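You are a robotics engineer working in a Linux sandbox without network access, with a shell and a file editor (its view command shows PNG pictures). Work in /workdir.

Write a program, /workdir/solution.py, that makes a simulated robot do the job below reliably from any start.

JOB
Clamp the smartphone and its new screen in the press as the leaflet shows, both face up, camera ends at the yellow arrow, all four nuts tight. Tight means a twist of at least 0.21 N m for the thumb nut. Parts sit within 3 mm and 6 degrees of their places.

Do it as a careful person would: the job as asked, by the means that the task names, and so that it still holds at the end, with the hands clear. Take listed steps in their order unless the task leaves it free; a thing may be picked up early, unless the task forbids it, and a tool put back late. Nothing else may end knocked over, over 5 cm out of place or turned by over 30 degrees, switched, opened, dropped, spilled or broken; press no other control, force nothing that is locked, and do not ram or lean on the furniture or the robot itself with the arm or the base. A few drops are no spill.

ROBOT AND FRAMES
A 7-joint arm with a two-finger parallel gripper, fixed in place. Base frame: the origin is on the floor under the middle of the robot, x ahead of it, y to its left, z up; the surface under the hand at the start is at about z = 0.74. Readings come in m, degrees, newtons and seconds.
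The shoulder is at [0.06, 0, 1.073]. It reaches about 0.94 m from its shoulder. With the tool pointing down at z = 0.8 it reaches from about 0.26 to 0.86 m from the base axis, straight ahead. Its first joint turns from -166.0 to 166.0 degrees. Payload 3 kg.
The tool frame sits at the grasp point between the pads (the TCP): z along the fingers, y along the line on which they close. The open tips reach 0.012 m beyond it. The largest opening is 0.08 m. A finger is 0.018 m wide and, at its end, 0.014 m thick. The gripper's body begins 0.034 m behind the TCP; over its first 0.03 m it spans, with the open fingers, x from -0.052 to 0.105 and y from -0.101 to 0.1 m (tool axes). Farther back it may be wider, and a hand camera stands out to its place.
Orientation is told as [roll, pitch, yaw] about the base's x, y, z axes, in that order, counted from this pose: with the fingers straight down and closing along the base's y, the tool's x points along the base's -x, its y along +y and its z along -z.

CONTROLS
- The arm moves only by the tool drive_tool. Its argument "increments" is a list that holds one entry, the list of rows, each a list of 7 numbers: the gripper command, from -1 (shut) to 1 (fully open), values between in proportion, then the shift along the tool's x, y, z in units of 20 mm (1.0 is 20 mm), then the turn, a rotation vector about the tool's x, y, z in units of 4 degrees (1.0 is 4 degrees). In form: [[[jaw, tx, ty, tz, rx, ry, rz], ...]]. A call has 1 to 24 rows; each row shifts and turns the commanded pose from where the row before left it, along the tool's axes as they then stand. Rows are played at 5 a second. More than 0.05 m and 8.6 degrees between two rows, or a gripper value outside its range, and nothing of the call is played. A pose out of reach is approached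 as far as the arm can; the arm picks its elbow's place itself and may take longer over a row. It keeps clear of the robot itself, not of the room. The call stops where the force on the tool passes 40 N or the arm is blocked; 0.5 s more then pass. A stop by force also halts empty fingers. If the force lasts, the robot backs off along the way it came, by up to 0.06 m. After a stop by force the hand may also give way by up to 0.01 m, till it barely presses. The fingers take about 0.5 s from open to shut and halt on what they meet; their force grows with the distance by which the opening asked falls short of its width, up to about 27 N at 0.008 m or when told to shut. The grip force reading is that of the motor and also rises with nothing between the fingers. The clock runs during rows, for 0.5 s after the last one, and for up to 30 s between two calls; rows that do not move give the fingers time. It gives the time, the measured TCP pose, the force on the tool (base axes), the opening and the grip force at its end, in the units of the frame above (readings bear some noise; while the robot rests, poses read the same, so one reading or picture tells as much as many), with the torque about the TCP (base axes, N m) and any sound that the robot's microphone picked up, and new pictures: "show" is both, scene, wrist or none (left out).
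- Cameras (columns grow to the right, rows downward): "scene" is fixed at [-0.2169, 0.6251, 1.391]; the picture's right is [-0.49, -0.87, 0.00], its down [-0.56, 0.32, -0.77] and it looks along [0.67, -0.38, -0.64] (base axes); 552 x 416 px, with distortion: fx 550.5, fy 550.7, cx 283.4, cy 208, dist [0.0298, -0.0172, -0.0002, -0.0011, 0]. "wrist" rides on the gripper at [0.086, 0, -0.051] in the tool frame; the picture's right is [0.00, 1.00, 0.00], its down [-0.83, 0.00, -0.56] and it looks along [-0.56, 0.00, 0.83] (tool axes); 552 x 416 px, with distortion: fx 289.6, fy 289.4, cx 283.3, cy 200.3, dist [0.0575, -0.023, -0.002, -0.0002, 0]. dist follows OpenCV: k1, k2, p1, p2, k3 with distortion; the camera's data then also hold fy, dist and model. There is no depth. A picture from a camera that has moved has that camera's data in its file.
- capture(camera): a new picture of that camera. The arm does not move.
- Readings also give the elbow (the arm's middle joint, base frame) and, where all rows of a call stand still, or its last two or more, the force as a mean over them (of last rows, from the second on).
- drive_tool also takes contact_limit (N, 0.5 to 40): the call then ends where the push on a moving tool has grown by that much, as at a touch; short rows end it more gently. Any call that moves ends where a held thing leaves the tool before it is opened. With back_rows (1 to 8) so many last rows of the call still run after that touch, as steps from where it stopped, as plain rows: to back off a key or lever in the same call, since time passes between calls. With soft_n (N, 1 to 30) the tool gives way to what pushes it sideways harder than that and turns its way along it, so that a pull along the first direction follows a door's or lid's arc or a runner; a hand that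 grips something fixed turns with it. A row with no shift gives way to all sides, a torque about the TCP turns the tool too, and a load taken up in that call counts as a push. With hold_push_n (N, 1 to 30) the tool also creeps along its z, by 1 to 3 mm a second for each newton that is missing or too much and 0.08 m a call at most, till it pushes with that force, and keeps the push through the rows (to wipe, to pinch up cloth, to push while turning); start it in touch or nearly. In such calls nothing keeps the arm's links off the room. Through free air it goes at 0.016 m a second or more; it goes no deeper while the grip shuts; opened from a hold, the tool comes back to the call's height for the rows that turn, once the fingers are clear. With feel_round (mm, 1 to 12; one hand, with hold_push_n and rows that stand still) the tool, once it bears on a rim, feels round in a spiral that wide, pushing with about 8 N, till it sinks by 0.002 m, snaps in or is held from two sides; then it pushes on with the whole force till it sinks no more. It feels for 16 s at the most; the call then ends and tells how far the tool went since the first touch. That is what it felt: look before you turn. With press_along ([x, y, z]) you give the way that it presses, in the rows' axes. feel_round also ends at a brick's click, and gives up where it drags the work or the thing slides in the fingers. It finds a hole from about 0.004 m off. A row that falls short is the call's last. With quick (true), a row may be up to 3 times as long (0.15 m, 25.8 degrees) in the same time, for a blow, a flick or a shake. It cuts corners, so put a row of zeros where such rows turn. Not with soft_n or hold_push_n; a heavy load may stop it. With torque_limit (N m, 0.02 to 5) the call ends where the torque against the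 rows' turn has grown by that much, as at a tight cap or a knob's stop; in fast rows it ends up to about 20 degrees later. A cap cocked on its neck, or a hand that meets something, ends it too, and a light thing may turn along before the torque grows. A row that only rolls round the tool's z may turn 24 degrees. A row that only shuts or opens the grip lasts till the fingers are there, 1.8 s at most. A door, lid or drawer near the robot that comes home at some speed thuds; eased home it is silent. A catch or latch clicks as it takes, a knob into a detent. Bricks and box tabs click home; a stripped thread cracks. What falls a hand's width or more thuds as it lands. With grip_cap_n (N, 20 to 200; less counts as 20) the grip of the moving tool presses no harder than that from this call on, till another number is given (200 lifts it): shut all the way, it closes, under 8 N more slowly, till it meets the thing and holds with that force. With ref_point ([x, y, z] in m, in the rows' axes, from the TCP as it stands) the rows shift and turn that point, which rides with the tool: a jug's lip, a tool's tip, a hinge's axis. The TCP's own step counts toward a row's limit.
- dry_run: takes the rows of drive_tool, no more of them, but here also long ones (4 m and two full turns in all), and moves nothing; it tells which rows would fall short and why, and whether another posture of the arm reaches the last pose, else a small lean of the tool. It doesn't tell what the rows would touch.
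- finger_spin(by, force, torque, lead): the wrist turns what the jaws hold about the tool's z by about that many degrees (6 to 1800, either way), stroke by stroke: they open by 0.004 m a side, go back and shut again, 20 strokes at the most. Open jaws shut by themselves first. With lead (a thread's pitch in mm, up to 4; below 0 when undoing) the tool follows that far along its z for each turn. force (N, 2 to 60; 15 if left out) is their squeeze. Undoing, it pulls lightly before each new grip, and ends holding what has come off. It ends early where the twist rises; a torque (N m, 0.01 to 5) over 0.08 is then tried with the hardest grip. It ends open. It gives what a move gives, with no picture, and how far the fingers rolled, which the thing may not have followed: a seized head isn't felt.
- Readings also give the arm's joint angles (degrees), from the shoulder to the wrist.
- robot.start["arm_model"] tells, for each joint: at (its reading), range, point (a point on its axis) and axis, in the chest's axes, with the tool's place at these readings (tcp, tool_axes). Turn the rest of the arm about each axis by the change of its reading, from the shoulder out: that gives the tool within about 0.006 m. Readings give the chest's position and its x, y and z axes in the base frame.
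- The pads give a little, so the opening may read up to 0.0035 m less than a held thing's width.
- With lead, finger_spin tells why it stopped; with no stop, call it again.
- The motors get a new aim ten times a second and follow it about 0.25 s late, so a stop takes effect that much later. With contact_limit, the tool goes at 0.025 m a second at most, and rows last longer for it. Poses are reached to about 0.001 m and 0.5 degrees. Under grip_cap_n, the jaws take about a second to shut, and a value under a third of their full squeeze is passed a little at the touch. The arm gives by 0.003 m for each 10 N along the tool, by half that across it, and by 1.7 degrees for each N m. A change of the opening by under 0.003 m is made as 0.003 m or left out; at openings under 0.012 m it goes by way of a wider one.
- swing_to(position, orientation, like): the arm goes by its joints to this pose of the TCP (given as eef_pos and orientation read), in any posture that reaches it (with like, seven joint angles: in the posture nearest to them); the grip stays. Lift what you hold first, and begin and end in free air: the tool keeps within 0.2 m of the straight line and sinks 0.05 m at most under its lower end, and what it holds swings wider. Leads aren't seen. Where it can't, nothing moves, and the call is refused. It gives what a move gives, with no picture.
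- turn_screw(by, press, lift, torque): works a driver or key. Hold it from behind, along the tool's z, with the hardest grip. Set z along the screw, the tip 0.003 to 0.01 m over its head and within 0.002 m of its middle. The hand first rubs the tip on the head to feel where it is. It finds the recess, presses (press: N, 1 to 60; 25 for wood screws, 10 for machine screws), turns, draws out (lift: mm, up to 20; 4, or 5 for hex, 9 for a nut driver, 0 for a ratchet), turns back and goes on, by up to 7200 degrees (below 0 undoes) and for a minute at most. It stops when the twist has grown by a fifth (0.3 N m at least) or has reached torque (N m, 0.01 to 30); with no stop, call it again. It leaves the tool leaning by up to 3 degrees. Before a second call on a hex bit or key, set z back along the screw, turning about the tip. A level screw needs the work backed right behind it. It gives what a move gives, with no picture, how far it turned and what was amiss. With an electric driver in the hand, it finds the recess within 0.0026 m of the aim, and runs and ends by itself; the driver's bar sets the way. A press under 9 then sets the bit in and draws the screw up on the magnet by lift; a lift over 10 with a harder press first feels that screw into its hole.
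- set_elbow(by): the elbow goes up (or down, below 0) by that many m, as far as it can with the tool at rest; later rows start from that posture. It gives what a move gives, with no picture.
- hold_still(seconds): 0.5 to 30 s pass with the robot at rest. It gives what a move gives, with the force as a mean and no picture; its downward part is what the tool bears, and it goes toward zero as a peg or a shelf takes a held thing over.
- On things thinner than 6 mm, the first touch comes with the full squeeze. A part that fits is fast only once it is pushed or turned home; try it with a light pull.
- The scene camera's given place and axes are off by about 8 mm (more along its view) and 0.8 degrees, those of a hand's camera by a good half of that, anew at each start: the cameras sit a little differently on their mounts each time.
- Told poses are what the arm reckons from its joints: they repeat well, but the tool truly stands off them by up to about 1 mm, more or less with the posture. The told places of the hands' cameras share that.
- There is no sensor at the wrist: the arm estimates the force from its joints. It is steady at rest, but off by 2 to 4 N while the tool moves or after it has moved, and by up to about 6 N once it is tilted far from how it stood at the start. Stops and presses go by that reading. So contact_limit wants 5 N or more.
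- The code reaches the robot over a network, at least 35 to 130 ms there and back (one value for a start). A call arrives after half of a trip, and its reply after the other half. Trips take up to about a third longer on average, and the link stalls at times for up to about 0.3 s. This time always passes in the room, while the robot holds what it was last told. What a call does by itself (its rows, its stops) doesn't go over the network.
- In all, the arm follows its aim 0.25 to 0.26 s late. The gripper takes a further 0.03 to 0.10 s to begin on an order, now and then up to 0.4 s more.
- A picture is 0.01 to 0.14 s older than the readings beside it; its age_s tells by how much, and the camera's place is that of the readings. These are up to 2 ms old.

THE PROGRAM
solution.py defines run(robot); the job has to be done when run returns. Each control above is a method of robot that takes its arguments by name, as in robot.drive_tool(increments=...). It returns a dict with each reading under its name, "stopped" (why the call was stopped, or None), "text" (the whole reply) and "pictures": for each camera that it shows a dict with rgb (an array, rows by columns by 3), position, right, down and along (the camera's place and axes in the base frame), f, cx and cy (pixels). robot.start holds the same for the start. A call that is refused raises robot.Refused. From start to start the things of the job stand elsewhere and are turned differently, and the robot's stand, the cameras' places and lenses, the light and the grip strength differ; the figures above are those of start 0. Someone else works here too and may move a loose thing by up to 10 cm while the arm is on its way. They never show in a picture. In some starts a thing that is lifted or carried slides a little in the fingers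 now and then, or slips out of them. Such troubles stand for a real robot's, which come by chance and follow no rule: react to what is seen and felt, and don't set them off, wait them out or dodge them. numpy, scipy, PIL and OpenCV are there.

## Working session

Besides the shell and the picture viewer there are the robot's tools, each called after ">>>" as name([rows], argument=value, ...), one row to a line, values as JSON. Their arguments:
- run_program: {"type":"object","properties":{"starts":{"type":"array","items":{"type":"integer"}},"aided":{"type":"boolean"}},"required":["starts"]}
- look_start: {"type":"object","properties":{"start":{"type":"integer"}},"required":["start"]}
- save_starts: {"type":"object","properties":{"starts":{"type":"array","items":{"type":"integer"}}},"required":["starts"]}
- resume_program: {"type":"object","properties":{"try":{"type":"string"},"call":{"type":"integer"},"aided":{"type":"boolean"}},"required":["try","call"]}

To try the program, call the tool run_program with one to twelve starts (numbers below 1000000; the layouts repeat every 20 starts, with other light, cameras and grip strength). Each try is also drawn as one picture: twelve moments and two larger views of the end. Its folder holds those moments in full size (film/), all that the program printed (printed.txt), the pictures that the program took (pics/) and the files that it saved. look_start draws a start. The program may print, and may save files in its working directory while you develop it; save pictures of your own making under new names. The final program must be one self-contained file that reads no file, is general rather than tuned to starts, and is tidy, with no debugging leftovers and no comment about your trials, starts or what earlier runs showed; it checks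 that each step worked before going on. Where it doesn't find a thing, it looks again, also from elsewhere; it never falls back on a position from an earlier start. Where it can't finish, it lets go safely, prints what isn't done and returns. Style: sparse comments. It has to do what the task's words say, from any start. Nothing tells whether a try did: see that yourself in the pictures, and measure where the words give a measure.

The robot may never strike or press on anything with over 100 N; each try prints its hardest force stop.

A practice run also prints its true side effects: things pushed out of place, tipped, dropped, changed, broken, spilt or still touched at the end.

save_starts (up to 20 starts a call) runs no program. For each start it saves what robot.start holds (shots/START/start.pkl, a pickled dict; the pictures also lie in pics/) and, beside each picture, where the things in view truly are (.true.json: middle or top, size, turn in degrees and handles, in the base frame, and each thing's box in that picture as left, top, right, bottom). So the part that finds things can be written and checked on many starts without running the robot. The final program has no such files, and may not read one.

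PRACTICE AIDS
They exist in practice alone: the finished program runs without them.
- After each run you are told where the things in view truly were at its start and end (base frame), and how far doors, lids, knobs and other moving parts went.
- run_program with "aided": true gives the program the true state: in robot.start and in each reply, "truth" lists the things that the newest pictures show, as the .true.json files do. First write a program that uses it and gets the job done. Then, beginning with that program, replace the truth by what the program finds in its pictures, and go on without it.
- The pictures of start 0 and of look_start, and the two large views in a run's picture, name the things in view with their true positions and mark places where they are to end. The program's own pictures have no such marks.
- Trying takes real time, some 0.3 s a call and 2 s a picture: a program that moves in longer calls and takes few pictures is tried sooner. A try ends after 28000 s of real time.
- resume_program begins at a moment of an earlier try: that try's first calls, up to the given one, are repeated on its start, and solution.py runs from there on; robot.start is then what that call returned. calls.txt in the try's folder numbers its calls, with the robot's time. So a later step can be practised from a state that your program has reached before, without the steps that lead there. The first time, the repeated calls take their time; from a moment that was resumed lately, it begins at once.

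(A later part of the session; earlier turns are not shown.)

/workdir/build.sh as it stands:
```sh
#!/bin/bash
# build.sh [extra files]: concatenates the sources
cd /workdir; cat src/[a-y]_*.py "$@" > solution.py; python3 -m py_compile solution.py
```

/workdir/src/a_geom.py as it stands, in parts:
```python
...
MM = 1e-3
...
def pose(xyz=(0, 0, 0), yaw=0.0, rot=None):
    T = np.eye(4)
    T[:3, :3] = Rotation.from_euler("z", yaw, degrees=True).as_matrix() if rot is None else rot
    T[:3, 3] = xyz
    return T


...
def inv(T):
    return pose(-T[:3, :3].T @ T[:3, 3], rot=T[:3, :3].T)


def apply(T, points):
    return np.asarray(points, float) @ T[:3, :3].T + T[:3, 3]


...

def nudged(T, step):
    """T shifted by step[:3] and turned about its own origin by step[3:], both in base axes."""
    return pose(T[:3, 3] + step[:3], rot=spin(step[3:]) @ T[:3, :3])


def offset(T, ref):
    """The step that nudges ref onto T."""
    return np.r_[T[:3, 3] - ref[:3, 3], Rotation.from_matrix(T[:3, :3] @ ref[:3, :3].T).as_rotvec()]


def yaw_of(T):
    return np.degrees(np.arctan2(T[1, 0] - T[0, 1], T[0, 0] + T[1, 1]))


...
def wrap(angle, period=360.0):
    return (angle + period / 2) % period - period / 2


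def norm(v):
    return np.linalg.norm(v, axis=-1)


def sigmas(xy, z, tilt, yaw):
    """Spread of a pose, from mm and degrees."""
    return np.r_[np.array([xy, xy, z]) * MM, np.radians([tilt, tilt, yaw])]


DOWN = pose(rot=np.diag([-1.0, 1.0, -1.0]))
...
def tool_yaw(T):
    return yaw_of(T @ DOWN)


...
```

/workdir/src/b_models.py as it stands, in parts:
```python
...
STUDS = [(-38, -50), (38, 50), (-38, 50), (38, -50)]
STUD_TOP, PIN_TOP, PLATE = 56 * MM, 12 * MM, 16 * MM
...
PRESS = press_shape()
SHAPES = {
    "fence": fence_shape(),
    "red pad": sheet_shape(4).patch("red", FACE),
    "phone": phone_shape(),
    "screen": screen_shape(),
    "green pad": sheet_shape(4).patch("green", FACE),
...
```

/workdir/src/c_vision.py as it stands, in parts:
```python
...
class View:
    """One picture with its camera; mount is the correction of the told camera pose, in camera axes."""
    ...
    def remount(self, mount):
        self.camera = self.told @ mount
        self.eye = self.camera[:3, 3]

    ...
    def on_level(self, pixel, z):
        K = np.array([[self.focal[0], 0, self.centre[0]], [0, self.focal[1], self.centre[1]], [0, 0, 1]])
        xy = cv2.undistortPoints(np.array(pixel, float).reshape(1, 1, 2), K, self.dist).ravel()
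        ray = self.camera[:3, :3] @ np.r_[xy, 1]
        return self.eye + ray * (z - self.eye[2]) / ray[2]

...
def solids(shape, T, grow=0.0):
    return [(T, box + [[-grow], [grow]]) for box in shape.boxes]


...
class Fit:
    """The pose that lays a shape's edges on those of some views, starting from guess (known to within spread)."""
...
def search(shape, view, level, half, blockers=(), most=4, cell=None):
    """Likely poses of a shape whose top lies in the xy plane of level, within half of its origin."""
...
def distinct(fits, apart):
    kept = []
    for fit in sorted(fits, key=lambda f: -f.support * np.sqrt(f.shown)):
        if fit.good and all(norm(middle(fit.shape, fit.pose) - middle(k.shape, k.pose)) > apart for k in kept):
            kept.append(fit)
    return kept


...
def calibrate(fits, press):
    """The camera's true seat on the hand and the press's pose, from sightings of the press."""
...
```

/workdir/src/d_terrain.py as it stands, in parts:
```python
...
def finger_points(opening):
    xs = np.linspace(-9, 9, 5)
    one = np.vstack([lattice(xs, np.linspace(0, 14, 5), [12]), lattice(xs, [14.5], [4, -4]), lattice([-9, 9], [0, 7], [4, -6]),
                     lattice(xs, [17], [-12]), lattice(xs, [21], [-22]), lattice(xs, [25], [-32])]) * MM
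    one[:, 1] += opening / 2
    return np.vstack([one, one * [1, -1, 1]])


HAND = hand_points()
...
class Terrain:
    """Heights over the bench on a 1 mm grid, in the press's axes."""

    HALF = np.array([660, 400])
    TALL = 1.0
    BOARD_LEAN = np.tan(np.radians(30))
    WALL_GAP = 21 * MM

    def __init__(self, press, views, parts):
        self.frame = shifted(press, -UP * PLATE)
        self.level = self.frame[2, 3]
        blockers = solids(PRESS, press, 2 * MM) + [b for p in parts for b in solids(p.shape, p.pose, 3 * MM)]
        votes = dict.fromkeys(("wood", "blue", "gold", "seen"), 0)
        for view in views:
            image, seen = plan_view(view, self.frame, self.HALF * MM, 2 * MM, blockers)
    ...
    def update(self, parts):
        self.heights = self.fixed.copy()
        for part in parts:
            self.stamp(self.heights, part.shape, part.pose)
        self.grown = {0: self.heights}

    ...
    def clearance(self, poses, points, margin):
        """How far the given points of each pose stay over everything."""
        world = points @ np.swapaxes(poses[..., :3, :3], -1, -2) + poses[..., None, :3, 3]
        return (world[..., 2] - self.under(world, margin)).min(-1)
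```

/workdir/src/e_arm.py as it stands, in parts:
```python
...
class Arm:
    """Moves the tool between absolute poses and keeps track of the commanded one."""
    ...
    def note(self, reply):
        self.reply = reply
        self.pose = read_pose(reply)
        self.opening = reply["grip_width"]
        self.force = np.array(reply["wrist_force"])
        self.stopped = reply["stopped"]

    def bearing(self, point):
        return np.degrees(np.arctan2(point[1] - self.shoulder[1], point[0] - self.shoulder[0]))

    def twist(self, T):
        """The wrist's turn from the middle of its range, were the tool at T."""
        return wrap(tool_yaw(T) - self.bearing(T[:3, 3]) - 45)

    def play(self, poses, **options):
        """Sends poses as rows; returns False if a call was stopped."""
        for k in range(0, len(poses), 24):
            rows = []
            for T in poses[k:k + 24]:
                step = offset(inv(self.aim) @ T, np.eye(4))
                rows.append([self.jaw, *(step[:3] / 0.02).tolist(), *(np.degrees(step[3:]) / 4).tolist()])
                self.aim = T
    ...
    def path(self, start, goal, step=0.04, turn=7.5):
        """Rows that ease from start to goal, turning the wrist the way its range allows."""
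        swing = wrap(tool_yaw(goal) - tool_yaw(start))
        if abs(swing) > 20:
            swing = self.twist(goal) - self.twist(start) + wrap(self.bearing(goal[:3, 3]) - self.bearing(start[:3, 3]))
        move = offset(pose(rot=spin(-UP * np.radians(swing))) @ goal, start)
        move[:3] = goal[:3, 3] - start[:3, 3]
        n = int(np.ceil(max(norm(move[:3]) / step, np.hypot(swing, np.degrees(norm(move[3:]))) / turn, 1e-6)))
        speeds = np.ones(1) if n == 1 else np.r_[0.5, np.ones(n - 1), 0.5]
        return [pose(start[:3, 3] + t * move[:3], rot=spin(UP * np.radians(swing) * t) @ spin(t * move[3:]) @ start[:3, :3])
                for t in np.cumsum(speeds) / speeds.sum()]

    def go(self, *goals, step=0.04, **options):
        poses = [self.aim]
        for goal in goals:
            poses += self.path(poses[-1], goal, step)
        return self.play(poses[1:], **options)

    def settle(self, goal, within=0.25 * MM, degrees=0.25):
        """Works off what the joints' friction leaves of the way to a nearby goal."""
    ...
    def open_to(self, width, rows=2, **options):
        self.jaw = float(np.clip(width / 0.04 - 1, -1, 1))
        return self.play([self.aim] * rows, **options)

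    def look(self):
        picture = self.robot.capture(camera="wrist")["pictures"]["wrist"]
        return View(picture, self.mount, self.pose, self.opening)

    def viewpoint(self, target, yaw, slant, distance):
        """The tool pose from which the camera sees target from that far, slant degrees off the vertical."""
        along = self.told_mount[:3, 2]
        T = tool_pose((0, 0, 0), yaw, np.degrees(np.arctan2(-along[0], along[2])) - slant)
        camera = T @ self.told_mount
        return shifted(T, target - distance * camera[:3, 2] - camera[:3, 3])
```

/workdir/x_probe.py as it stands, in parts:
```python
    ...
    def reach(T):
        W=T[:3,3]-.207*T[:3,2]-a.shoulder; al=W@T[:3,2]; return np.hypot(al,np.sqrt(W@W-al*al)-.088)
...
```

```bash
cd /workdir && python3 - <<'E'
import re
s=open('src/e_arm.py').read()
s=s.replace('''    def twist(self, T):
        """The wrist's turn from the middle of its range, were the tool at T."""
        return wrap(tool_yaw(T) - self.bearing(T[:3, 3]) - 45)
''','''    def twist(self, T):
        """The wrist's turn from the middle of its range, were the tool at T."""
        return wrap(tool_yaw(T) - self.bearing(T) - 45)

    def spare_reach(self, T):
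        axis = T[..., :3, 2]
        wrist = T[..., :3, 3] - 0.207 * axis - self.shoulder
        along = (wrist * axis).sum(-1)
        outer = 0.717 - np.hypot(along, np.sqrt(norm(wrist) ** 2 - along ** 2) - 0.088)
        return np.minimum(outer, norm(wrist[..., :2]) - 0.2)
''')
s=s.replace('''    def bearing(self, point):
        return np.degrees(np.arctan2(point[1] - self.shoulder[1], point[0] - self.shoulder[0]))
''','''    def bearing(self, T):
        return np.degrees(np.arctan2(T[..., 1, 3] - self.shoulder[1], T[..., 0, 3] - self.shoulder[0]))
''')
s=s.replace("wrap(self.bearing(goal[:3, 3]) - self.bearing(start[:3, 3]))","wrap(self.bearing(goal) - self.bearing(start))")
s=s.replace('''        for goal in goals:
            poses += self.path(poses[-1], goal, step)
        return self.play(poses[1:], **options)
''','''        for goal in goals:
            poses += self.path(poses[-1], goal, step) + [goal]
        return self.play(poses[1:-1], **options)
''')
open('src/e_arm.py','w').write(s)
s=open('src/a_geom.py').read()
s=s.replace("np.arctan2(T[1, 0] - T[0, 1], T[0, 0] + T[1, 1])","np.arctan2(T[..., 1, 0] - T[..., 0, 1], T[..., 0, 0] + T[..., 1, 1])")
s=s.replace('''def nudged(T, step):''','''def raised(T, by):
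    T = T.copy()
    T[..., 2, 3] += by
    return T


def nudged(T, step):''')
open('src/a_geom.py','w').write(s)
s=open('src/d_terrain.py').read()
s=s.replace("WALL_GAP = 21 * MM","WALL_GAP = 16 * MM")
open('src/d_terrain.py','w').write(s)
E
cat > src/f_grips.py <<'E'


# ---------------------------------------------------------------- the job, and ways to hold its parts

class Part:
    def __init__(self, kind, T):
        self.kind, self.shape, self.pose = kind, SHAPES[kind], T


class Seat:
    """A part's place in the press's frame; entry is the height at which its guides begin."""

    def __init__(self, kind, x, y, z, entry, yaw=0):
        self.kind, self.shape = kind, SHAPES[kind]
        self.pose, self.entry = pose(np.array([x, y, z]) * MM, yaw), entry
        self.done = False


def seats():
    sheets = zip(("red pad", "phone", "screen", "green pad", "block"), (0, 4, 11, 13, 17))
    return ([Seat("fence", -72, 0, 0, PIN_TOP), Seat("fence", 72, 0, 0, PIN_TOP, 180)]
            + [Seat(kind, 0, 0, z, SHAPES["fence"].height) for kind, z in sheets]
            + [Seat("bar", x, 0, 25, STUD_TOP) for x in (-38, 38)]
            + [Seat("washer", x, y, 35, STUD_TOP) for x, y in STUDS]
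            + [Seat("nut", x, y, 37, STUD_TOP) for x, y in STUDS])


class Hold:
    """Tool poses on a part, in its frame: width across it, and the fingertips' height over its underside (mm)."""

    def __init__(self, width, tips, yaws, span=0):
        self.width, self.tips, self.yaws, self.span = width * MM, tips * MM, yaws, span * MM

    def poses(self, pitches, rolls=(0,), skews=(0,)):
        alongs = np.linspace(-self.span, self.span, 2 * round(self.span / 0.006) + 1)
        yaw, along, pitch, roll, skew = np.array(np.meshgrid(self.yaws, alongs, pitches, rolls, skews)).reshape(5, -1)
        T = np.tile(np.eye(4), (len(yaw), 1, 1))
        T[:, :3, :3] = Rotation.from_euler("yxz", np.c_[pitch, roll, yaw + skew], degrees=True).as_matrix() @ DOWN[:3, :3]
        T[:, :3, 3] = np.c_[along * np.cos(np.radians(yaw)), along * np.sin(np.radians(yaw)), 0 * yaw + self.tips]
        T[:, :3, 3] -= TIPS * T[:, :3, 2]
        return T, np.abs(along) / 0.012 + np.abs(pitch) / 5 + np.abs(roll) / 3 + np.abs(skew) / 5


TIPS = 12 * MM
ROUND = np.arange(0, 360, 15)
HOLDS = {
    "fence": Hold(19, 5, (90, 270), 12),
    "red pad": Hold(59, -1, (0, 180), 48),
    "phone": Hold(59, 0, (0, 180), 48),
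    "screen": Hold(59, -2, (0, 180), 48),
    "green pad": Hold(59, -1, (0, 180), 48),
    "block": Hold(59, 0, (0, 180), 48),
    "bar": Hold(22, 1.5, (90, 270), 54),
    "washer": Hold(18, -3, ROUND),
    "nut": Hold(28, 2.5, ROUND),
}
RESTS = {"fence": 0, "bar": 0, "nut": 2 * MM}
E
cat > src/g_job.py <<'E'


class Job:
    def __init__(self, robot):
        self.robot, self.arm = robot, Arm(robot)
        self.seats = seats()
        self.loose = []

    # ------------------------------------------------------------ looking

    def look_from(self, target, yaw, slant, distance):
        """A picture of target, from the viewpoint nearest to the wanted one that is in reach."""
        arm = self.arm
        outwards = arm.bearing(pose(target))
        for share in np.linspace(0, 1, 9):
            T = arm.viewpoint(target, yaw + share * wrap(outwards - yaw), slant + share * (45 - slant), distance)
            if arm.spare_reach(T) > 0.015:
                break
        self.travel(T)
        return arm.look()

    def find_press(self):
        scene = View(self.robot.start["pictures"]["scene"])
        centre = scene.on_level(scene.centre, 0.74 + PLATE)
        view = self.look_from(centre, self.arm.bearing(pose(centre)), 0, 0.5)
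        fits = distinct([Fit(PRESS, T, [view], sigmas(5, 6, 0.5, 3)) for T in search(PRESS, view, pose(centre), (0.3, 0.3))], 0.05)
        self.press, self.views = fits[0].pose, [view]
        fits = fits[:1]
        for turn, slant, distance in ((90, 5, 0.32), (20, 30, 0.2), (90, 45, 0.2), (180, 45, 0.24), (180, 10, 0.22)):
            view = self.look_from(apply(self.press, [0, 0, 0.02]), yaw_of(self.press) + turn, slant, distance)
            fit = Fit(PRESS, self.press, [view], sigmas(4, 5, 0.6, 1), reach=9)
            self.views.append(view)
            if fit.good:
                fits.append(fit)
                self.arm.mount, self.press = calibrate(fits, self.press)
        for view in self.views:
            view.remount(self.arm.mount)

    def fitted(self):
        return [Part(s.kind, self.press @ s.pose) for s in self.seats if s.done]

    def survey(self):
        views = [self.look_from(apply(self.press, [x, -0.05, -PLATE]), yaw_of(self.press) + 90, 0, 0.36) for x in (0.17, -0.3)]
        self.loose = []
        for kind, shape in SHAPES.items():
            wanted = sum(s.kind == kind and not s.done for s in self.seats)
            fits = []
            for view in views if wanted else ():
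                top = RESTS.get(kind, 11 * MM) + shape.height - PLATE
                level = self.press @ pose([*apply(inv(self.press), view.eye)[:2], top])
                fits += [Fit(shape, T, [view], sigmas(4, 3, 3, 4), reach=4) for T in search(shape, view, level, (0.3, 0.25), most=8)]
            fits = [f for f in fits if f.shown > 0.8 and apply(inv(self.press), f.pose[:3, 3])[1] < 0.16]
            self.loose += [Part(kind, f.pose) for f in distinct(fits, 0.015)[:wanted]]
        self.terrain = Terrain(self.press, views + self.views, self.loose + self.fitted())

    # ------------------------------------------------------------ moving about

    def travel(self, goal, load=()):
        """To goal, at a height where the hand and its load clear everything."""
        arm = self.arm
        if not hasattr(self, "terrain"):
            return arm.go(goal)
        points = np.vstack([HAND, finger_points(arm.opening), *load])
        start, hub = arm.aim, apply(self.press, [0, -0.08, 0])
        height = max(start[2, 3], goal[2, 3])
        for via in ([], [pose(hub, rot=T[:3, :3]) for T in (start, goal)]):
            stops = [raised(T, height - T[2, 3]) for T in (start, *via, goal)]
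            way = np.array([T for a, b in zip(stops, stops[1:]) for T in arm.path(a, b, 0.008, 3)])
            lift = max(0.0, 0.012 - self.terrain.clearance(way, points, 3).min())
            if lift < 0.12:
                break
        return arm.go(*(raised(T, min(lift, 0.2)) for T in stops), goal)

    def plan(self, part, seat):
        arm, hold = self.arm, HOLDS[part.kind]
        self.terrain.update([p for p in self.loose + self.fitted() if p is not part])
        grips, cost = hold.poses(np.arange(-15, 16, 5))
        opening = min(0.08, hold.width + 0.012)
        at = part.pose @ grips
        fingers = np.vstack([finger_points(opening), finger_points(hold.width + 0.004)])
        lift = np.maximum(0, 0.7 * MM - self.terrain.clearance(at, fingers, 1))
        at = raised(at, lift)
        ok = (lift < 2.5 * MM) & (self.terrain.clearance(at, HAND, 3) > 0.003) & (arm.spare_reach(at) > 0)
        cost = cost + lift / MM + np.maximum(np.abs(arm.twist(at)) - 90, 0) / 30
        best = None
        period = part.shape.period or 15
        for turn in np.arange(0, 360, period):
            to = self.press @ seat.pose @ pose(yaw=turn) @ grips
            fine = ok & (self.terrain.clearance(to, HAND, 3) > 0.003) & (arm.spare_reach(to) > 0.005)
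            total = np.where(fine, cost + np.maximum(np.abs(arm.twist(to)) - 90, 0) / 30 + np.abs(arm.twist(to) - arm.twist(at)) / 200, np.inf)
            k = total.argmin()
            if np.isfinite(total[k]) and (best is None or total[k] < best[0]):
                best = total[k], inv(part.pose) @ at[k], turn, opening
        return best

    def pick(self, part, grip, opening):
        arm, shape = self.arm, part.shape
        arm.jaw = opening / 0.04 - 1
        self.travel(raised(part.pose @ grip, 0.1))
        views = [arm.look()]
        fit = Fit(shape, part.pose, views, sigmas(4, 1.5, 1, 3), reach=9)
        log("far", fit)
        if not fit.good:
            return None
        arm.go(raised(fit.pose @ grip, 0.035))
        views.append(arm.look())
        fit = Fit(shape, pose([*fit.pose[:2, 3], part.pose[2, 3]], yaw_of(fit.pose)), views, sigmas(2, 1.5, 0.5, 2))
        log("near", fit)
        part.pose = pose(fit.pose[:3, 3], yaw_of(fit.pose) if shape.period else yaw_of(part.pose))
        goal = part.pose @ grip
        arm.go(goal, step=0.01, contact_limit=8)
        log("down", arm.stopped, offset(goal, arm.pose) * 1e3)
        arm.settle(goal, 0.4 * MM, 0.4)
        before = arm.pose
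        arm.open_to(0, 4)
        held = inv(arm.pose) @ part.pose
        log("shut", arm.opening, offset(arm.pose, before) * 1e3, held[:3, 3] * 1e3)
        view = arm.look()
        fit = Fit(shape, part.pose, [view], sigmas(2, 0.7, 1, 2), reach=9)
        log("gripped", fit, (inv(arm.pose) @ fit.pose)[:3, 3] * 1e3)
        return inv(arm.pose) @ fit.pose

    def place(self, part, seat, turn, held):
        arm, shape = self.arm, part.shape
        target = seat.pose @ pose(yaw=turn)
        over = seat.entry - seat.pose[2, 3]
        load = apply(held, np.c_[shape.outline, np.zeros(len(shape.outline))])
        self.travel(raised(self.press @ target @ inv(held), over + 0.012), [load])
        view = arm.look()
        fit = Fit(shape, arm.pose @ held, [view], sigmas(2, 0.7, 1, 2), reach=9)
        held = inv(arm.pose) @ fit.pose
        log("hover", fit, arm.opening, held[:3, 3] * 1e3)
        blockers = solids(shape, fit.pose, MM) + [b for p in self.fitted() for b in solids(p.shape, p.pose, MM)]
        press = Fit(PRESS, self.press, [view], sigmas(1, 0.7, 0.15, 0.3), blockers)
        log("press", press, offset(press.pose, self.press) * 1e3)
        goal = press.pose @ target @ inv(held)
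        arm.go(raised(goal, over + 0.003))
        arm.settle(raised(goal, over + 0.003))
        depth = arm.pose[2, 3] - goal[2, 3] + 0.002
        arm.go(raised(arm.aim, -depth), step=0.003, contact_limit=7)
        log("set", arm.stopped, offset(arm.pose, goal) * 1e3, arm.force)
        arm.look()
        if part.kind == "nut":
            r = self.robot.finger_spin(by=720, torque=0.3, lead=1.25)
            log(r["text"])
            arm.note(r)
            arm.aim = arm.pose.copy()
        arm.open_to(HOLDS[part.kind].width + 0.008, 3)
        arm.go(raised(arm.aim, 0.06 + over))
        view = arm.look()
        fit = Fit(shape, press.pose @ target, [view], sigmas(2, 2, 2, 2))
        log("seated", fit, offset(fit.pose, press.pose @ target) * 1e3)

    def install(self, seat):
        parts = [p for p in self.loose if p.kind == seat.kind]
        plans = [(self.plan(p, seat), p) for p in parts]
        (cost, grip, turn, opening), part = min((p for p in plans if p[0]), key=lambda p: p[0][0])
        self.terrain.update([p for p in self.loose + self.fitted() if p is not part])
        log("==", seat.kind, cost, turn)
        held = self.pick(part, grip, opening)
        self.place(part, seat, turn, held)
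        self.loose.remove(part)
        seat.done = True

    def run(self):
        self.find_press()
        self.survey()
        log([p.kind for p in self.loose])
        for seat in self.seats:
            self.install(seat)
E
cat > x_dev.py <<'E'


import pickle as _pk, time as _time, traceback as _tb
np.set_printoptions(precision=1, suppress=True, linewidth=170)
_LOG, _FITS, _OUT = [], [], open("dev.txt", "w")


class Rec:
    def __init__(s, robot):
        s.r, s.start, s.Refused = robot, robot.start, robot.Refused
        _LOG.append(("start", {}, s.strip(robot.start)))

    def strip(s, o):
        return {k: ({c: {a: b for a, b in p.items() if a != "rgb"} for c, p in v.items()} if k == "pictures" else v) for k, v in o.items()}

    def __getattr__(s, name):
        f = getattr(s.r, name)

        def call(**k):
            o = f(**k)
            _LOG.append((name, k, s.strip(o)))
            return o
        return call


_look = Arm.look
def _look2(s):
    v = _look(s); v.call = len(_LOG) - 1; return v
Arm.look = _look2


def log(*a):
    for x in a:
        if isinstance(x, Fit):
            name = next((k for k, v in SHAPES.items() if v is x.shape), "press")
            _FITS.append((len(_LOG) - 1, a[0], name, x.pose, [(v.call, v.camera, v.tool, v.opening) for v in x.views]))
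    print(len(_LOG) - 1, *[round(float(x), 4) if isinstance(x, (float, np.floating)) else x for x in a], file=_OUT, flush=True)


def run(robot):
    t = _time.time()
    try:
        Job(Rec(robot)).run()
    except Exception:
        log(_tb.format_exc()); print(_tb.format_exc()[-600:])
    _pk.dump((_LOG, _FITS), open("log.pkl", "wb"))
    print("calls", len(_LOG), "real", round(_time.time() - t), "robot", [o["time"] for n, k, o in _LOG if "time" in o][-1])
E
./build.sh x_dev.py; df -h /workdir | tail -1
```

```text
/dev/vda        252G  1.6G   80G   2% /
```

>>> run_program(starts=[20], aided=true)

```text
start 20: the program ran to its end; ended at 630 s after 405 calls; force stops 0; side effects: none; picture: runs/008_start20/film.png
truly, at the start (base frame, m): end fence middle [0.357, 0.33, 0.75], turned -104.0 degrees; end fence middle [0.441, 0.267, 0.75], turned -166.0 degrees; red silicone pad middle [0.402, 0.572, 0.753], turned -46.0 degrees; open smartphone middle [0.337, 0.51, 0.754], turned -46.0 degrees; new screen middle [0.273, 0.449, 0.752], turned -46.0 degrees; green foam pad middle [0.746, 0.238, 0.753], turned -50.0 degrees; pressure block middle [0.679, 0.181, 0.755], turned -50.0 degrees; clamp bar middle [0.388, 0.125, 0.745], turned 39.0 degrees; clamp bar middle [0.305, 0.246, 0.745], turned 52.0 degrees; washer middle [0.17, 0.438, 0.752], turned -46.0 degrees; washer middle [0.199, 0.408, 0.752], turned -46.0 degrees; washer middle [0.228, 0.377, 0.752], turned -46.0 degrees; washer middle [0.257, 0.347, 0.752], turned -46.0 degrees; thumb nut middle [0.466, 0.185, 0.747], turned 141.0 degrees; thumb nut middle [0.576, 0.099, 0.751], turned 144.0 degrees; thumb nut middle [0.517, 0.125, 0.751], turned 127.0 degrees
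truly, at the end (base frame, m): end fence middle [0.47, 0.402, 0.766], turned 135.0 degrees; end fence middle [0.564, 0.308, 0.766], turned -45.0 degrees; new screen middle [0.517, 0.354, 0.768], turned -45.0 degrees; green foam pad middle [0.518, 0.355, 0.771], turned -45.0 degrees; pressure block middle [0.518, 0.356, 0.777], turned -45.0 degrees; clamp bar middle [0.491, 0.382, 0.786], turned -45.0 degrees; clamp bar middle [0.546, 0.328, 0.786], turned -45.0 degrees; washer middle [0.58, 0.364, 0.792], turned -77.0 degrees; thumb nut middle [0.526, 0.417, 0.804], turned 164.0 degrees; thumb nut middle [0.455, 0.347, 0.804], turned 171.0 degrees; thumb nut middle [0.509, 0.293, 0.804], turned 135.0 degrees; thumb nut middle [0.58, 0.364, 0.804], turned 89.0 degrees; parts mat middle [0.651, 0.157, 0.745], turned -50.0 degrees; parts mat middle [0.31, 0.485, 0.745], turned -46.0 degrees; leaflet middle [0.723, 0.552, 0.873], turned -38.0 degrees
calls 406 real 395 robot 630.3
```

```bash
cd /workdir && cut -c1-330 runs/008_start20/dev.txt; cat runs/008_start20/printed.txt | tail -5; ls runs/008_start20
```

```text
16 ['fence', 'fence', 'red pad', 'phone', 'screen', 'green pad', 'block', 'bar', 'bar', 'washer', 'washer', 'washer', 'washer', 'nut', 'nut', 'nut', 'nut']
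16 == fence 0.5908 0
19 far <[355.1 324.8 740.3] yaw 76.2 tilt 0.5 sup 0.94 shown 1.00 paint 1.00>
21 near <[354.9 324.8 740. ] yaw 76.2 tilt 0.3 sup 0.93 shown 1.00 paint 1.00>
22 down None [-0.2 -0.1  0.  -0.   0.   1.5]
23 shut 0.0185 [0.  0.  0.1 0.  0.  0. ] [-0.1  0.2 17.1]
24 gripped <[354.9 325.1 740.2] yaw 76.1 tilt 0.5 sup 0.88 shown 0.78 paint 1.00> [-0.3 -0.2 16.9]
27 hover <[466.7 406.3 779.4] yaw -44.9 tilt 0.6 sup 0.78 shown 0.78 paint 1.00> 0.0185 [-0.1 -0.2 16.5]
27 press <[517.3 355.3 756.3] yaw -45.1 tilt 0.0 sup 0.80 shown 0.38 paint 1.00> [-0.1 -0.5  0.4  0.1 -0.7 -3. ]
34 set stopped in row 7: the force on the tool changed by as much as was asked; the commanded pose now lies on the row's line, as far along as the tool got [-0.2  0.7  0.5 -0.1 -2.  -3.2] [0.8 0.8 1.5]
38 seated <[466.2 406.2 756.8] yaw -45.3 tilt 1.0 sup 0.95 shown 1.00 paint 1.00> [ -0.2  -0.    0.5 -16.4  -6.4  -3. ]
38 == fence 6.0816 0
40 far <[435.7 266.4 740.5] yaw 14.5 tilt 0.6 sup 0.96 shown 1.00 paint 1.00>
42 near <[435.4 266.7 740.2] yaw 14.4 tilt 0.4 sup 0.93 shown 1.00 paint 1.00>
43 down None [0.3 0.3 0.4 1.7 0.4 1.9]
44 shut 0.0185 [0.  0.  0.1 0.  0.  0. ] [-4.8 -0.3 18.1]
45 gripped <[435.5 266.8 740.4] yaw 14.4 tilt 0.5 sup 0.82 shown 0.70 paint 1.00> [-4.9 -0.4 17.9]
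48 hover <[568.6 305.  779.1] yaw 134.8 tilt 0.1 sup 0.85 shown 0.71 paint 1.00> 0.0185 [-4.8 -0.4 18.3]
48 press <[517.7 356.5 756.2] yaw -45.2 tilt 0.2 sup 0.69 shown 0.24 paint 1.00> [ 0.4  0.7  0.3  4.1 -0.5 -4.4]
56 set stopped in row 7: the force on the tool changed by as much as was asked; the commanded pose now lies on the row's line, as far along as the tool got [ 0.3 -0.4 -0.1  3.8  2.7  1.4] [ 1.7 -0.6  1.4]
60 seated <[568.8 305.7 756.3] yaw 134.9 tilt 0.3 sup 0.97 shown 1.00 paint 1.00> [ 0.3  0.3  0.2  1.9 -0.3  1.3]
60 == red pad 0.113 0
62 far <[401.4 572.3 751.2] yaw -46.4 tilt 0.4 sup 0.97 shown 1.00 paint 1.00>
64 near <[401.3 572.3 751.2] yaw -46.4 tilt 0.1 sup 0.96 shown 1.00 paint 1.00>
65 down None [-0.6  0.2  1.6  2.5 -0.1  3.3]
67 shut 0.0578 [ 0.   0.  -0.3 -1.2  1.3  3.5] [-0.2 -0.3 10.3]
68 gripped <[401.4 572.4 751. ] yaw -46.7 tilt 0.2 sup 0.95 shown 0.84 paint 1.00> [-0.2 -0.4 10.5]
70 hover <[516.6 355.8 787.9] yaw -45.5 tilt 0.3 sup 0.89 shown 0.85 paint 1.00> 0.0578 [-0.3  0.1 10.5]
70 press <[517.1 355.6 755.7] yaw -45.0 tilt 0.1 sup 0.46 shown 0.21 paint 0.00> [-0.3 -0.2 -0.2  1.   1.8 -1.3]
78 set stopped in row 10: the force on the tool changed by as much as was asked; the commanded pose now lies on the row's line, as far along as the tool got [-0.   0.1  2.4 -1.8 -2.6 -1. ] [-0.7  0.2  1.3]
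82 seated <[516.6 355.7 755.7] yaw -45.0 tilt 0.5 sup 0.80 shown 1.00 paint 1.00> [-0.5  0.1 -0.  -8.5  1.4  0.7]
82 == phone 0.1247 0
84 far <[337.  510.9 751. ] yaw -46.4 tilt 0.3 sup 0.96 shown 1.00 paint 1.00>
86 near <[336.9 511.  751.1] yaw -46.4 tilt 0.2 sup 0.95 shown 1.00 paint 1.00>
87 down None [-0.5 -0.3  0.1 -2.4  2.5  3.4]
89 shut 0.0584 [0. 0. 0. 0. 0. 0.] [-0.1  0.1 11.9]
90 gripped <[337.1 511.  751.2] yaw -46.4 tilt 0.3 sup 0.89 shown 0.89 paint 0.95> [-0.  -0.  11.8]
92 hover <[517.1 355.  786.9] yaw -45.0 tilt 0.4 sup 0.86 shown 0.89 paint 0.95> 0.0584 [ 0.3  0.7 12.9]
92 press <[516.6 356.  755.2] yaw -45.0 tilt 0.1 sup 0.54 shown 0.23 paint 0.00> [-0.8  0.2 -0.6 -0.1  2.1 -1.5]
100 set None [-0.1 -0.3  0.2 -1.1  3.6 -0.6] [-0.3 -0.1  5.4]
104 seated <[516.8 356.5 760.1] yaw -45.1 tilt 0.1 sup 0.95 shown 1.00 paint 1.00> [ 0.2  0.5  0.8  2.  -1.3 -1.5]
104 == screen 0.1408 0
106 far <[272.5 449.4 751.5] yaw -46.4 tilt 0.3 sup 0.89 shown 1.00 paint 1.00>
108 near <[272.4 449.5 751.4] yaw -46.4 tilt 0.1 sup 0.89 shown 1.00 paint 1.00>
109 down None [ 0.3 -0.1  0.4  0.1  2.5  3.5]
110 shut 0.0578 [0.  0.  0.2 0.  0.  0. ] [ 0.3 -0.1  9.8]
111 gripped <[272.2 449.4 751.9] yaw -46.4 tilt 0.2 sup 0.89 shown 0.93 paint 1.00> [0.3 0.1 9.3]
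113 hover <[518.5 354.7 787. ] yaw -45.2 tilt 0.6 sup 0.80 shown 0.93 paint 1.00> 0.0578 [1.3 0.3 9.8]
113 press <[516.9 355.8 755.9] yaw -45.0 tilt 0.1 sup 0.49 shown 0.21 paint 0.00> [-0.4  0.  -0.   0.1  2.5 -1.2]
121 set stopped in row 6: the force on the tool changed by as much as was asked; the commanded pose now lies on the row's line, as far along as the tool got [ 0.5  0.5  2.7 -2.   5.4 -1.7] [ 1.6 -0.5  2.6]
125 seated <[518.3 355.8 767.3] yaw -45.0 tilt 0.2 sup 0.85 shown 1.00 paint 1.00> [ 1.3 -0.   0.5  3.3 -4.4 -0. ]
125 == green pad 0.0695 180
127 far <[746.1 239.  750.8] yaw 130.4 tilt 0.3 sup 0.98 shown 1.00 paint 1.00>
129 near <[746.2 239.  750.7] yaw 130.4 tilt 0.2 sup 0.98 shown 1.00 paint 1.00>
130 down None [ 0.8  0.1 -0.1 -1.3 -1.1 -0.9]
137 shut 0.0578 [-0.3  0.7 -0.3 -1.3 -1.1 -7. ] [ 0.3  0.3 10.7]
138 gripped <[746.8 238.9 751.2] yaw 130.5 tilt 0.2 sup 0.97 shown 0.86 paint 1.00> [ 0.8 -0.1 10.2]
140 hover <[516.  355.9 786.8] yaw 134.9 tilt 0.2 sup 0.86 shown 0.86 paint 1.00> 0.0578 [ 0.2  0.  10.4]
140 press <[516.7 355.9 755.9] yaw -44.9 tilt 0.1 sup 0.42 shown 0.20 paint 0.00> [-0.6  0.1 -0.   2.1  0.1 -0.4]
148 set stopped in row 5: the force on the tool changed by as much as was asked; the commanded pose now lies on the row's line, as far along as the tool got [ 0.6  0.   2.5  0.3 -1.9 -2.4] [ 0.4 -0.2  0.8]
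152 seated <[517.5 355.2 769.8] yaw 135.0 tilt 0.2 sup 0.95 shown 1.00 paint 1.00> [ 0.8 -0.7  1.  -3.4 -2.5 -0.8]
152 == block 0.0855 180
154 far <[678.9 181.  751.5] yaw 130.5 tilt 0.2 sup 0.99 shown 1.00 paint 1.00>
156 near <[678.6 181.1 751.2] yaw 130.4 tilt 0.1 sup 0.95 shown 1.00 paint 1.00>
157 down None [-0.2 -0.3  0.4 -1.1  1.3  0.8]
158 shut 0.0587 [-0.1  0.   0.   0.   0.   0. ] [ 0.1  0.3 11.6]
159 gripped <[678.9 181.2 751.4] yaw 130.5 tilt 0.1 sup 0.99 shown 0.69 paint 1.00> [ 0.3 -0.  11.4]
161 hover <[516.6 355.7 787.6] yaw 135.1 tilt 0.2 sup 0.92 shown 0.70 paint 1.00> 0.0587 [ 0.2  0.4 11.8]
161 press <[516.9 355.7 755.6] yaw -45.0 tilt 0.1 sup 0.46 shown 0.22 paint 0.00> [-0.4 -0.1 -0.3  1.8  1.  -0.6]
169 set None [ 0.1 -0.1  0.4 -3.6  5.  -0.2] [-0.2 -1.3  4. ]
173 seated <[517.1 355.6 773.6] yaw 134.9 tilt 0.2 sup 0.82 shown 1.00 paint 1.00> [ 0.2 -0.1  0.9 -2.7  2.3 -2.7]
173 == bar 0.5217 0
175 far <[388.1 125.2 740.7] yaw 38.5 tilt 1.8 sup 0.93 shown 1.00 paint 1.00>
177 near <[388.2 125.4 740.5] yaw 38.5 tilt 0.1 sup 0.93 shown 1.00 paint 1.00>
178 down None [ 0.3  0.1  0.3  0.3 -8.7 -2.7]
182 shut 0.0215 [ 0.1  0.   0.   0.   0.  -1.7] [ 0.3 -0.  13.8]
183 gripped <[388.  125.1 740.4] yaw 38.6 tilt 0.1 sup 0.88 shown 0.74 paint 1.00> [ 0.5  0.3 13.9]
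185 hover <[490.2 383.2 823.6] yaw -44.7 tilt 0.4 sup 0.76 shown 0.74 paint 1.00> 0.0215 [ 0.3  0.2 14.1]
185 press <[517.2 355.6 756. ] yaw -45.0 tilt 0.1 sup 0.84 shown 0.59 paint 1.00> [-0.2 -0.2  0.1  1.4 -0.1 -1.2]
193 set stopped in row 14: the force on the tool changed by as much as was asked; the commanded pose now lies on the row's line, as far along as the tool got [ 0.4 -0.7 -0.1 -0.9 -1.7 -1.1] [ 1.  -1.3  2.3]
197 seated <[490.7 381.5 781.6] yaw -45.1 tilt 0.3 sup 0.60 shown 1.00 paint 0.90> [ 0.5 -0.9  0.6 -2.   5.3 -1.7]
197 == bar 1.5969 0
199 far <[305.  246.1 740.5] yaw 52.4 tilt 0.4 sup 0.95 shown 1.00 paint 1.00>
201 near <[305.  246.  740.1] yaw 52.5 tilt 0.0 sup 0.90 shown 1.00 paint 1.00>
202 down None [ 0.1 -0.3  0.1  5.6  4.5 -4.3]
204 shut 0.0215 [-0.4 -0.7  0.   5.2 -1.8 -7. ] [ 0.1 -0.6 14.6]
205 gripped <[305.1 245.2 740.7] yaw 52.4 tilt 0.2 sup 0.92 shown 0.78 paint 1.00> [ 0.7  0.1 14. ]
207 hover <[544.2 329.8 822.9] yaw -44.8 tilt 0.4 sup 0.79 shown 0.76 paint 1.00> 0.0215 [ 0.3  0.4 14.8]
207 press <[517.4 356.1 756.2] yaw -45.0 tilt 0.2 sup 0.85 shown 0.49 paint 0.00> [ 0.   0.3  0.3 -2.3  1.9 -1. ]
215 set None [ 0.5 -0.6 -0.3  5.9 -2.3 -1.4] [ 0.7 -2.6  3.9]
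219 seated <[545.2 328.3 781.5] yaw -45.1 tilt 0.2 sup 0.56 shown 1.00 paint 0.95> [ 0.9 -1.   0.3  2.9  1.9 -2.1]
219 == washer 0.0005 330
221 far <[199.2 408.1 752.3] yaw -45.0 tilt 1.1 sup 0.96 shown 1.00 paint 1.00>
223 near <[198.7 408.  751.4] yaw -45.0 tilt 0.3 sup 0.93 shown 1.00 paint 1.00>
224 down None [0.7 1.  0.3 4.3 2.5 1.3]
229 shut 0.0165 [0. 0. 0. 0. 0. 0.] [0.1 0.1 9.4]
230 gripped <[198.4 408.1 751.6] yaw -44.9 tilt 0.9 sup 0.95 shown 0.71 paint 1.00> [-0.1  0.1  9.2]
232 hover <[454.4 347.  824.4] yaw -74.7 tilt 0.5 sup 0.99 shown 0.71 paint 1.00> 0.0165 [-0.2  0.2  9.2]
232 press <[517.2 355.8 756.1] yaw -45.0 tilt 0.0 sup 0.80 shown 0.34 paint 0.00> [-0.2 -0.   0.2 -0.2  0.7 -1.1]
240 set stopped in row 10: the force on the tool changed by as much as was asked; the commanded pose now lies on the row's line, as far along as the tool got [ 0.7 -0.2  2.6  0.5 -4.3  1.2] [-0.4 -1.4  1.8]
244 seated <[455.5 347.6 791.7] yaw -75.0 tilt 1.1 sup 0.71 shown 1.00 paint 1.00> [ 0.5  0.4  0.6 12.7 15.  -0. ]
244 == washer 0.0051 330
246 far <[227.5 377.6 751.8] yaw -44.9 tilt 0.9 sup 1.00 shown 1.00 paint 1.00>
248 near <[227.8 377.6 751.6] yaw -44.9 tilt 0.1 sup 0.96 shown 1.00 paint 1.00>
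249 down None [ 0.2 -0.5  0.1 -0.9 -1.5 -0.4]
252 shut 0.0162 [ 0.3  0.1  0.2 -1.1 -5.4 -0. ] [0.2 0.4 9.2]
253 gripped <[228.3 377.6 751.7] yaw -44.9 tilt 0.9 sup 0.99 shown 0.71 paint 1.00> [-0.1 -0.1  9.1]
255 hover <[579.1 364.6 824.1] yaw -74.9 tilt 0.8 sup 0.92 shown 0.71 paint 1.00> 0.0162 [0.4 0.2 9.1]
255 press <[517.3 355.7 755.9] yaw -45.0 tilt 0.1 sup 0.80 shown 0.29 paint 0.00> [-0.  -0.1 -0.   0.6  0.9 -0.6]
258 set stopped in row 10: the force on the tool changed by as much as was asked; the commanded pose now lies on the row's line, as far along as the tool got [ 0.1  0.8  3.5 -1.7 -0.2  0.7] [0.9 1.2 2. ]
262 seated <[578.9 364.7 791.6] yaw -75.0 tilt 1.1 sup 0.63 shown 1.00 paint 1.00> [ -0.7   0.5   0.8   4.  -18.9  -0. ]
262 == washer 0.0179 345
264 far <[256.8 347.  752.2] yaw -45.0 tilt 1.3 sup 0.98 shown 1.00 paint 1.00>
266 near <[256.7 347.1 751.8] yaw -45.0 tilt 0.2 sup 0.96 shown 1.00 paint 1.00>
267 down None [ 0.4 -0.5  1.1 -8.   3.4  3.1]
274 shut 0.0168 [0. 0. 0. 0. 0. 0.] [0.4 0.5 9.1]
275 gripped <[256.8 347.4 751.9] yaw -44.9 tilt 1.4 sup 0.97 shown 0.73 paint 1.00> [0.2 0.2 9. ]
277 hover <[526.5 416.7 823.7] yaw -59.9 tilt 1.0 sup 0.99 shown 0.73 paint 1.00> 0.0168 [ 0.7 -0.3  9. ]
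277 press <[517.4 355.7 755.6] yaw -44.9 tilt 0.1 sup 0.84 shown 0.35 paint 0.00> [ 0.  -0.1 -0.3  2.3  1.1  0.3]
281 set stopped in row 10: the force on the tool changed by as much as was asked; the commanded pose now lies on the row's line, as far along as the tool got [ 0.4 -0.1  2.8 -2.4  0.7 -0.8] [-0.3 -0.5  1.4]
285 seated <[525.  417.9 791.7] yaw -59.9 tilt 0.5 sup 0.64 shown 1.00 paint 1.00> [-0.8 -0.   1.   6.7 -0.3 -0. ]
285 == washer 0.0113 315
287 far <[170.  438.5 752.1] yaw -45.0 tilt 1.1 sup 0.96 shown 1.00 paint 1.00>
289 near <[169.4 438.6 750.7] yaw -45.0 tilt 0.5 sup 0.93 shown 1.00 paint 1.00>
290 down None [ 0.4 -1.3 -0.5 -1.7  0.5  1.3]
292 shut 0.0165 [0.  0.1 0.  0.  0.  0. ] [ 0.1 -0.1  9.6]
293 gripped <[169.  438.8 750.9] yaw -44.9 tilt 0.6 sup 0.96 shown 0.71 paint 1.00> [-0.4 -0.2  9.4]
295 hover <[508.4 294.  823.4] yaw -90.0 tilt 0.2 sup 0.99 shown 0.71 paint 1.00> 0.0165 [-0.6 -0.1  9.3]
295 press <[517.4 355.2 756.4] yaw -44.9 tilt 0.1 sup 0.83 shown 0.38 paint 0.00> [-0.  -0.6  0.5 -1.7  1.6 -0.3]
303 set stopped in row 10: the force on the tool changed by as much as was asked; the commanded pose now lies on the row's line, as far along as the tool got [ 0.2  0.2  2.6  5.5 -3.7  7.2] [ 0.9 -0.2  1.2]
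307 seated <[510.  293.1 791.9] yaw -89.9 tilt 1.0 sup 0.77 shown 1.00 paint 1.00> [ 1.   0.   0.4 15.   8.8 -0.1]
307 == nut 0.0021 30
309 far <[576.3  98.7 744.9] yaw -45.0 tilt 0.9 sup 0.97 shown 1.00 paint 1.00>
311 near <[576.2  99.2 744.4] yaw -45.0 tilt 0.5 sup 0.97 shown 1.00 paint 1.00>
312 down None [ 0.4  0.3  0.7  0.2 -3.9  4.9]
319 shut 0.0271 [-0.1  0.   0.   0.   0.   0. ] [ 0.7  0.1 14.8]
320 gripped <[577.1  98.8 744.7] yaw -44.9 tilt 0.4 sup 0.99 shown 0.81 paint 1.00> [ 1.5 -0.4 14.5]
322 hover <[455.1 346.9 824.1] yaw -15.0 tilt 0.2 sup 0.99 shown 0.81 paint 1.00> 0.0271 [ 1.5  0.5 14.5]
322 press <[516.9 355.6 755.8] yaw -45.0 tilt 0.1 sup 0.84 shown 0.26 paint 0.00> [-0.5 -0.2 -0.1  2.4  1.  -1.8]
324 set stopped in row 7: the force on the tool changed by as much as was asked; the commanded pose now lies on the row's line, as far along as the tool got [ 0.6 -0.6  7.1 -3.2  1.5 -1.6] [0.9 0.3 1.1]
326 time: 421.3
eef_pos: [0.4557, 0.3465, 0.8121]
orientation: [1.0, 0.5, -30.2]
wrist_force: [0.7, 0.6, 0.5]
mean force: [0.44, 0.7, 0.54]
torque: [-0.24, 0.06, 0.02]
grip_width: 0.0422
grasp_force: 0.1
joint angles: [64.1, 24.8, -20.8, 131.5, 21.8, 25.8, 55.6]
elbow: [0.175, 0.1689, 1.3279]
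chest position: [-0.0, -0.0002, 1.0729]
chest axes: [[1.0, 0.0, 0.0], [0.0, 1.0, 0.0], [0.0, 0.0, 1.0]]
fingers rolled: 720.0
strokes: 5
329 seated <[455.8 346.6 796.3] yaw -15.0 tilt 1.5 sup 0.77 shown 1.00 paint 1.00> [  1.1  -0.5   3.5 -29.    2.7   0. ]
329 == nut 0.0111 30
331 far <[485.1  52.8 740.7] yaw -44.9 tilt 0.4 sup 0.91 shown 1.00 paint 1.00>
333 near <[485.3  52.8 740.5] yaw -44.9 tilt 0.1 sup 0.90 shown 1.00 paint 1.00>
334 down None [ 0.3 -0.1 -0.5  4.5  2.6 -0.5]
335 shut 0.0271 [-0.1  0.   0.   0.   0.   0. ] [-0.3 -0.2 15. ]
336 gripped <[485.   52.9 740.7] yaw -44.9 tilt 0.3 sup 0.96 shown 0.79 paint 1.00> [-0.1  0.1 14.8]
338 hover <[579.1 365.1 823.6] yaw -14.9 tilt 0.2 sup 0.96 shown 0.79 paint 1.00> 0.0271 [-0.2 -0.  14.7]
338 press <[517.4 355.8 756.2] yaw -45.0 tilt 0.0 sup 0.80 shown 0.32 paint 0.00> [-0.  -0.   0.3 -0.7  0.4 -1.6]
346 set stopped in row 7: the force on the tool changed by as much as was asked; the commanded pose now lies on the row's line, as far along as the tool got [-0.  -0.8  6.7 -1.4 -2.3  1.5] [0.7 0.2 1.8]
348 time: 492.7
eef_pos: [0.5796, 0.3638, 0.8125]
orientation: [-0.6, 0.6, 60.2]
wrist_force: [1.0, -0.2, 0.0]
mean force: [1.09, -0.15, -0.14]
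torque: [-0.06, 0.11, 0.03]
grip_width: 0.0422
grasp_force: 0.1
joint angles: [31.3, 36.2, 4.0, 107.4, -5.2, 36.8, -21.6]
elbow: [0.273, 0.1359, 1.2801]
chest position: [-0.0, -0.0002, 1.0729]
chest axes: [[1.0, 0.0, 0.0], [0.0, 1.0, 0.0], [0.0, 0.0, 1.0]]
fingers rolled: 720.0
strokes: 6
351 seated <[580.2 365.  795.7] yaw -15.0 tilt 0.5 sup 0.70 shown 1.00 paint 1.00> [ 0.6  0.7  2.6  3.2 -8.3 -0. ]
351 == nut 0.0119 15
353 far <[466.2 184.7 740.9] yaw -45.0 tilt 1.1 sup 0.99 shown 1.00 paint 1.00>
355 near <[465.6 185.2 740. ] yaw -45.0 tilt 0.3 sup 0.96 shown 1.00 paint 1.00>
356 down None [ 0.4 -0.7  0.9 -3.8  0.8  3.2]
363 shut 0.0271 [0.1 0.  0.  0.  0.  0. ] [-0.   0.8 14.8]
364 gripped <[466.3 185.  740.7] yaw -44.9 tilt 0.4 sup 0.95 shown 0.81 paint 1.00> [ 0.3  0.2 14.1]
366 hover <[525.4 418.8 823.3] yaw -29.8 tilt 0.2 sup 0.92 shown 0.79 paint 1.00> 0.0271 [ 0.2  0.  13.9]
366 press <[517.5 355.8 756.4] yaw -44.8 tilt 0.1 sup 0.79 shown 0.26 paint 0.00> [ 0.1  0.   0.5 -1.4  0.5  1.7]
374 set stopped in row 8: the force on the tool changed by as much as was asked; the commanded pose now lies on the row's line, as far along as the tool got [-0.2 -0.1  6.8 -1.3 -4.7  0.1] [1.1 0.4 1.5]
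376 time: 559.5
eef_pos: [0.526, 0.4177, 0.8121]
orientation: [-1.0, 0.3, -61.1]
wrist_force: [1.4, 0.5, 1.5]
mean force: [1.28, 0.51, 1.43]
torque: [-0.26, 0.08, 0.02]
grip_width: 0.0426
grasp_force: 0.1
joint angles: [53.6, 36.0, -12.2, 108.8, 12.7, 37.5, 94.6]
elbow: [0.2231, 0.1921, 1.2811]
chest position: [-0.0, -0.0002, 1.0729]
chest axes: [[1.0, 0.0, 0.0], [0.0, 1.0, 0.0], [0.0, 0.0, 1.0]]
fingers rolled: 720.0
strokes: 5
379 seated <[526.3 417.7 796.7] yaw -29.8 tilt 0.9 sup 0.77 shown 1.00 paint 1.00> [  0.5  -0.4   3.4  -7.5 -14.   -0. ]
379 == nut 0.0142 15
382 far <[517.5 124.1 745.4] yaw -44.9 tilt 1.3 sup 0.97 shown 1.00 paint 1.00>
384 near <[517.6 124.9 744.3] yaw -44.9 tilt 0.3 sup 0.96 shown 1.00 paint 1.00>
385 down None [-1.2  0.5 -1.1  8.9  0.6 -2.4]
389 shut 0.0267 [0.1 0.  0.2 0.  0.  0. ] [ 0.4  0.1 14.4]
390 gripped <[518.  125.  744.6] yaw -44.9 tilt 0.3 sup 0.98 shown 0.79 paint 1.00> [ 0.3 -0.3 14.1]
392 hover <[509.6 293.  824.3] yaw -29.7 tilt 0.3 sup 0.92 shown 0.79 paint 1.00> 0.0267 [ 0.6 -0.3 14. ]
392 press <[517.6 355.1 756.8] yaw -44.9 tilt 0.2 sup 0.85 shown 0.41 paint 0.00> [ 0.2 -0.7  0.9 -1.5  2.8  0.4]
400 set stopped in row 8: the force on the tool changed by as much as was asked; the commanded pose now lies on the row's line, as far along as the tool got [ 0.3 -0.4  6.3 -0.1 -5.6 -2.4] [1.  1.  0.6]
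402 time: 627.8
eef_pos: [0.5092, 0.293, 0.8123]
orientation: [-0.9, 0.2, -60.3]
wrist_force: [0.8, -0.1, 1.7]
mean force: [0.95, 0.14, 1.36]
torque: [-0.12, 0.1, -0.01]
grip_width: 0.0416
grasp_force: 0.1
joint angles: [54.1, 26.0, -19.5, 128.4, 18.3, 29.0, 80.5]
elbow: [0.205, 0.153, 1.3229]
chest position: [-0.0, -0.0002, 1.0729]
chest axes: [[1.0, 0.0, 0.0], [0.0, 1.0, 0.0], [0.0, 0.0, 1.0]]
fingers rolled: 720.0
strokes: 5
405 seated <[509.5 293.  796. ] yaw -29.9 tilt 0.5 sup 0.78 shown 1.00 paint 1.00> [  0.2   0.    2.1  -3.2 -10.2   0. ]
calls 406 real 395 robot 630.3
calls.txt
dev.txt
film
film.png
log.pkl
pics
printed.txt
solution.py
```

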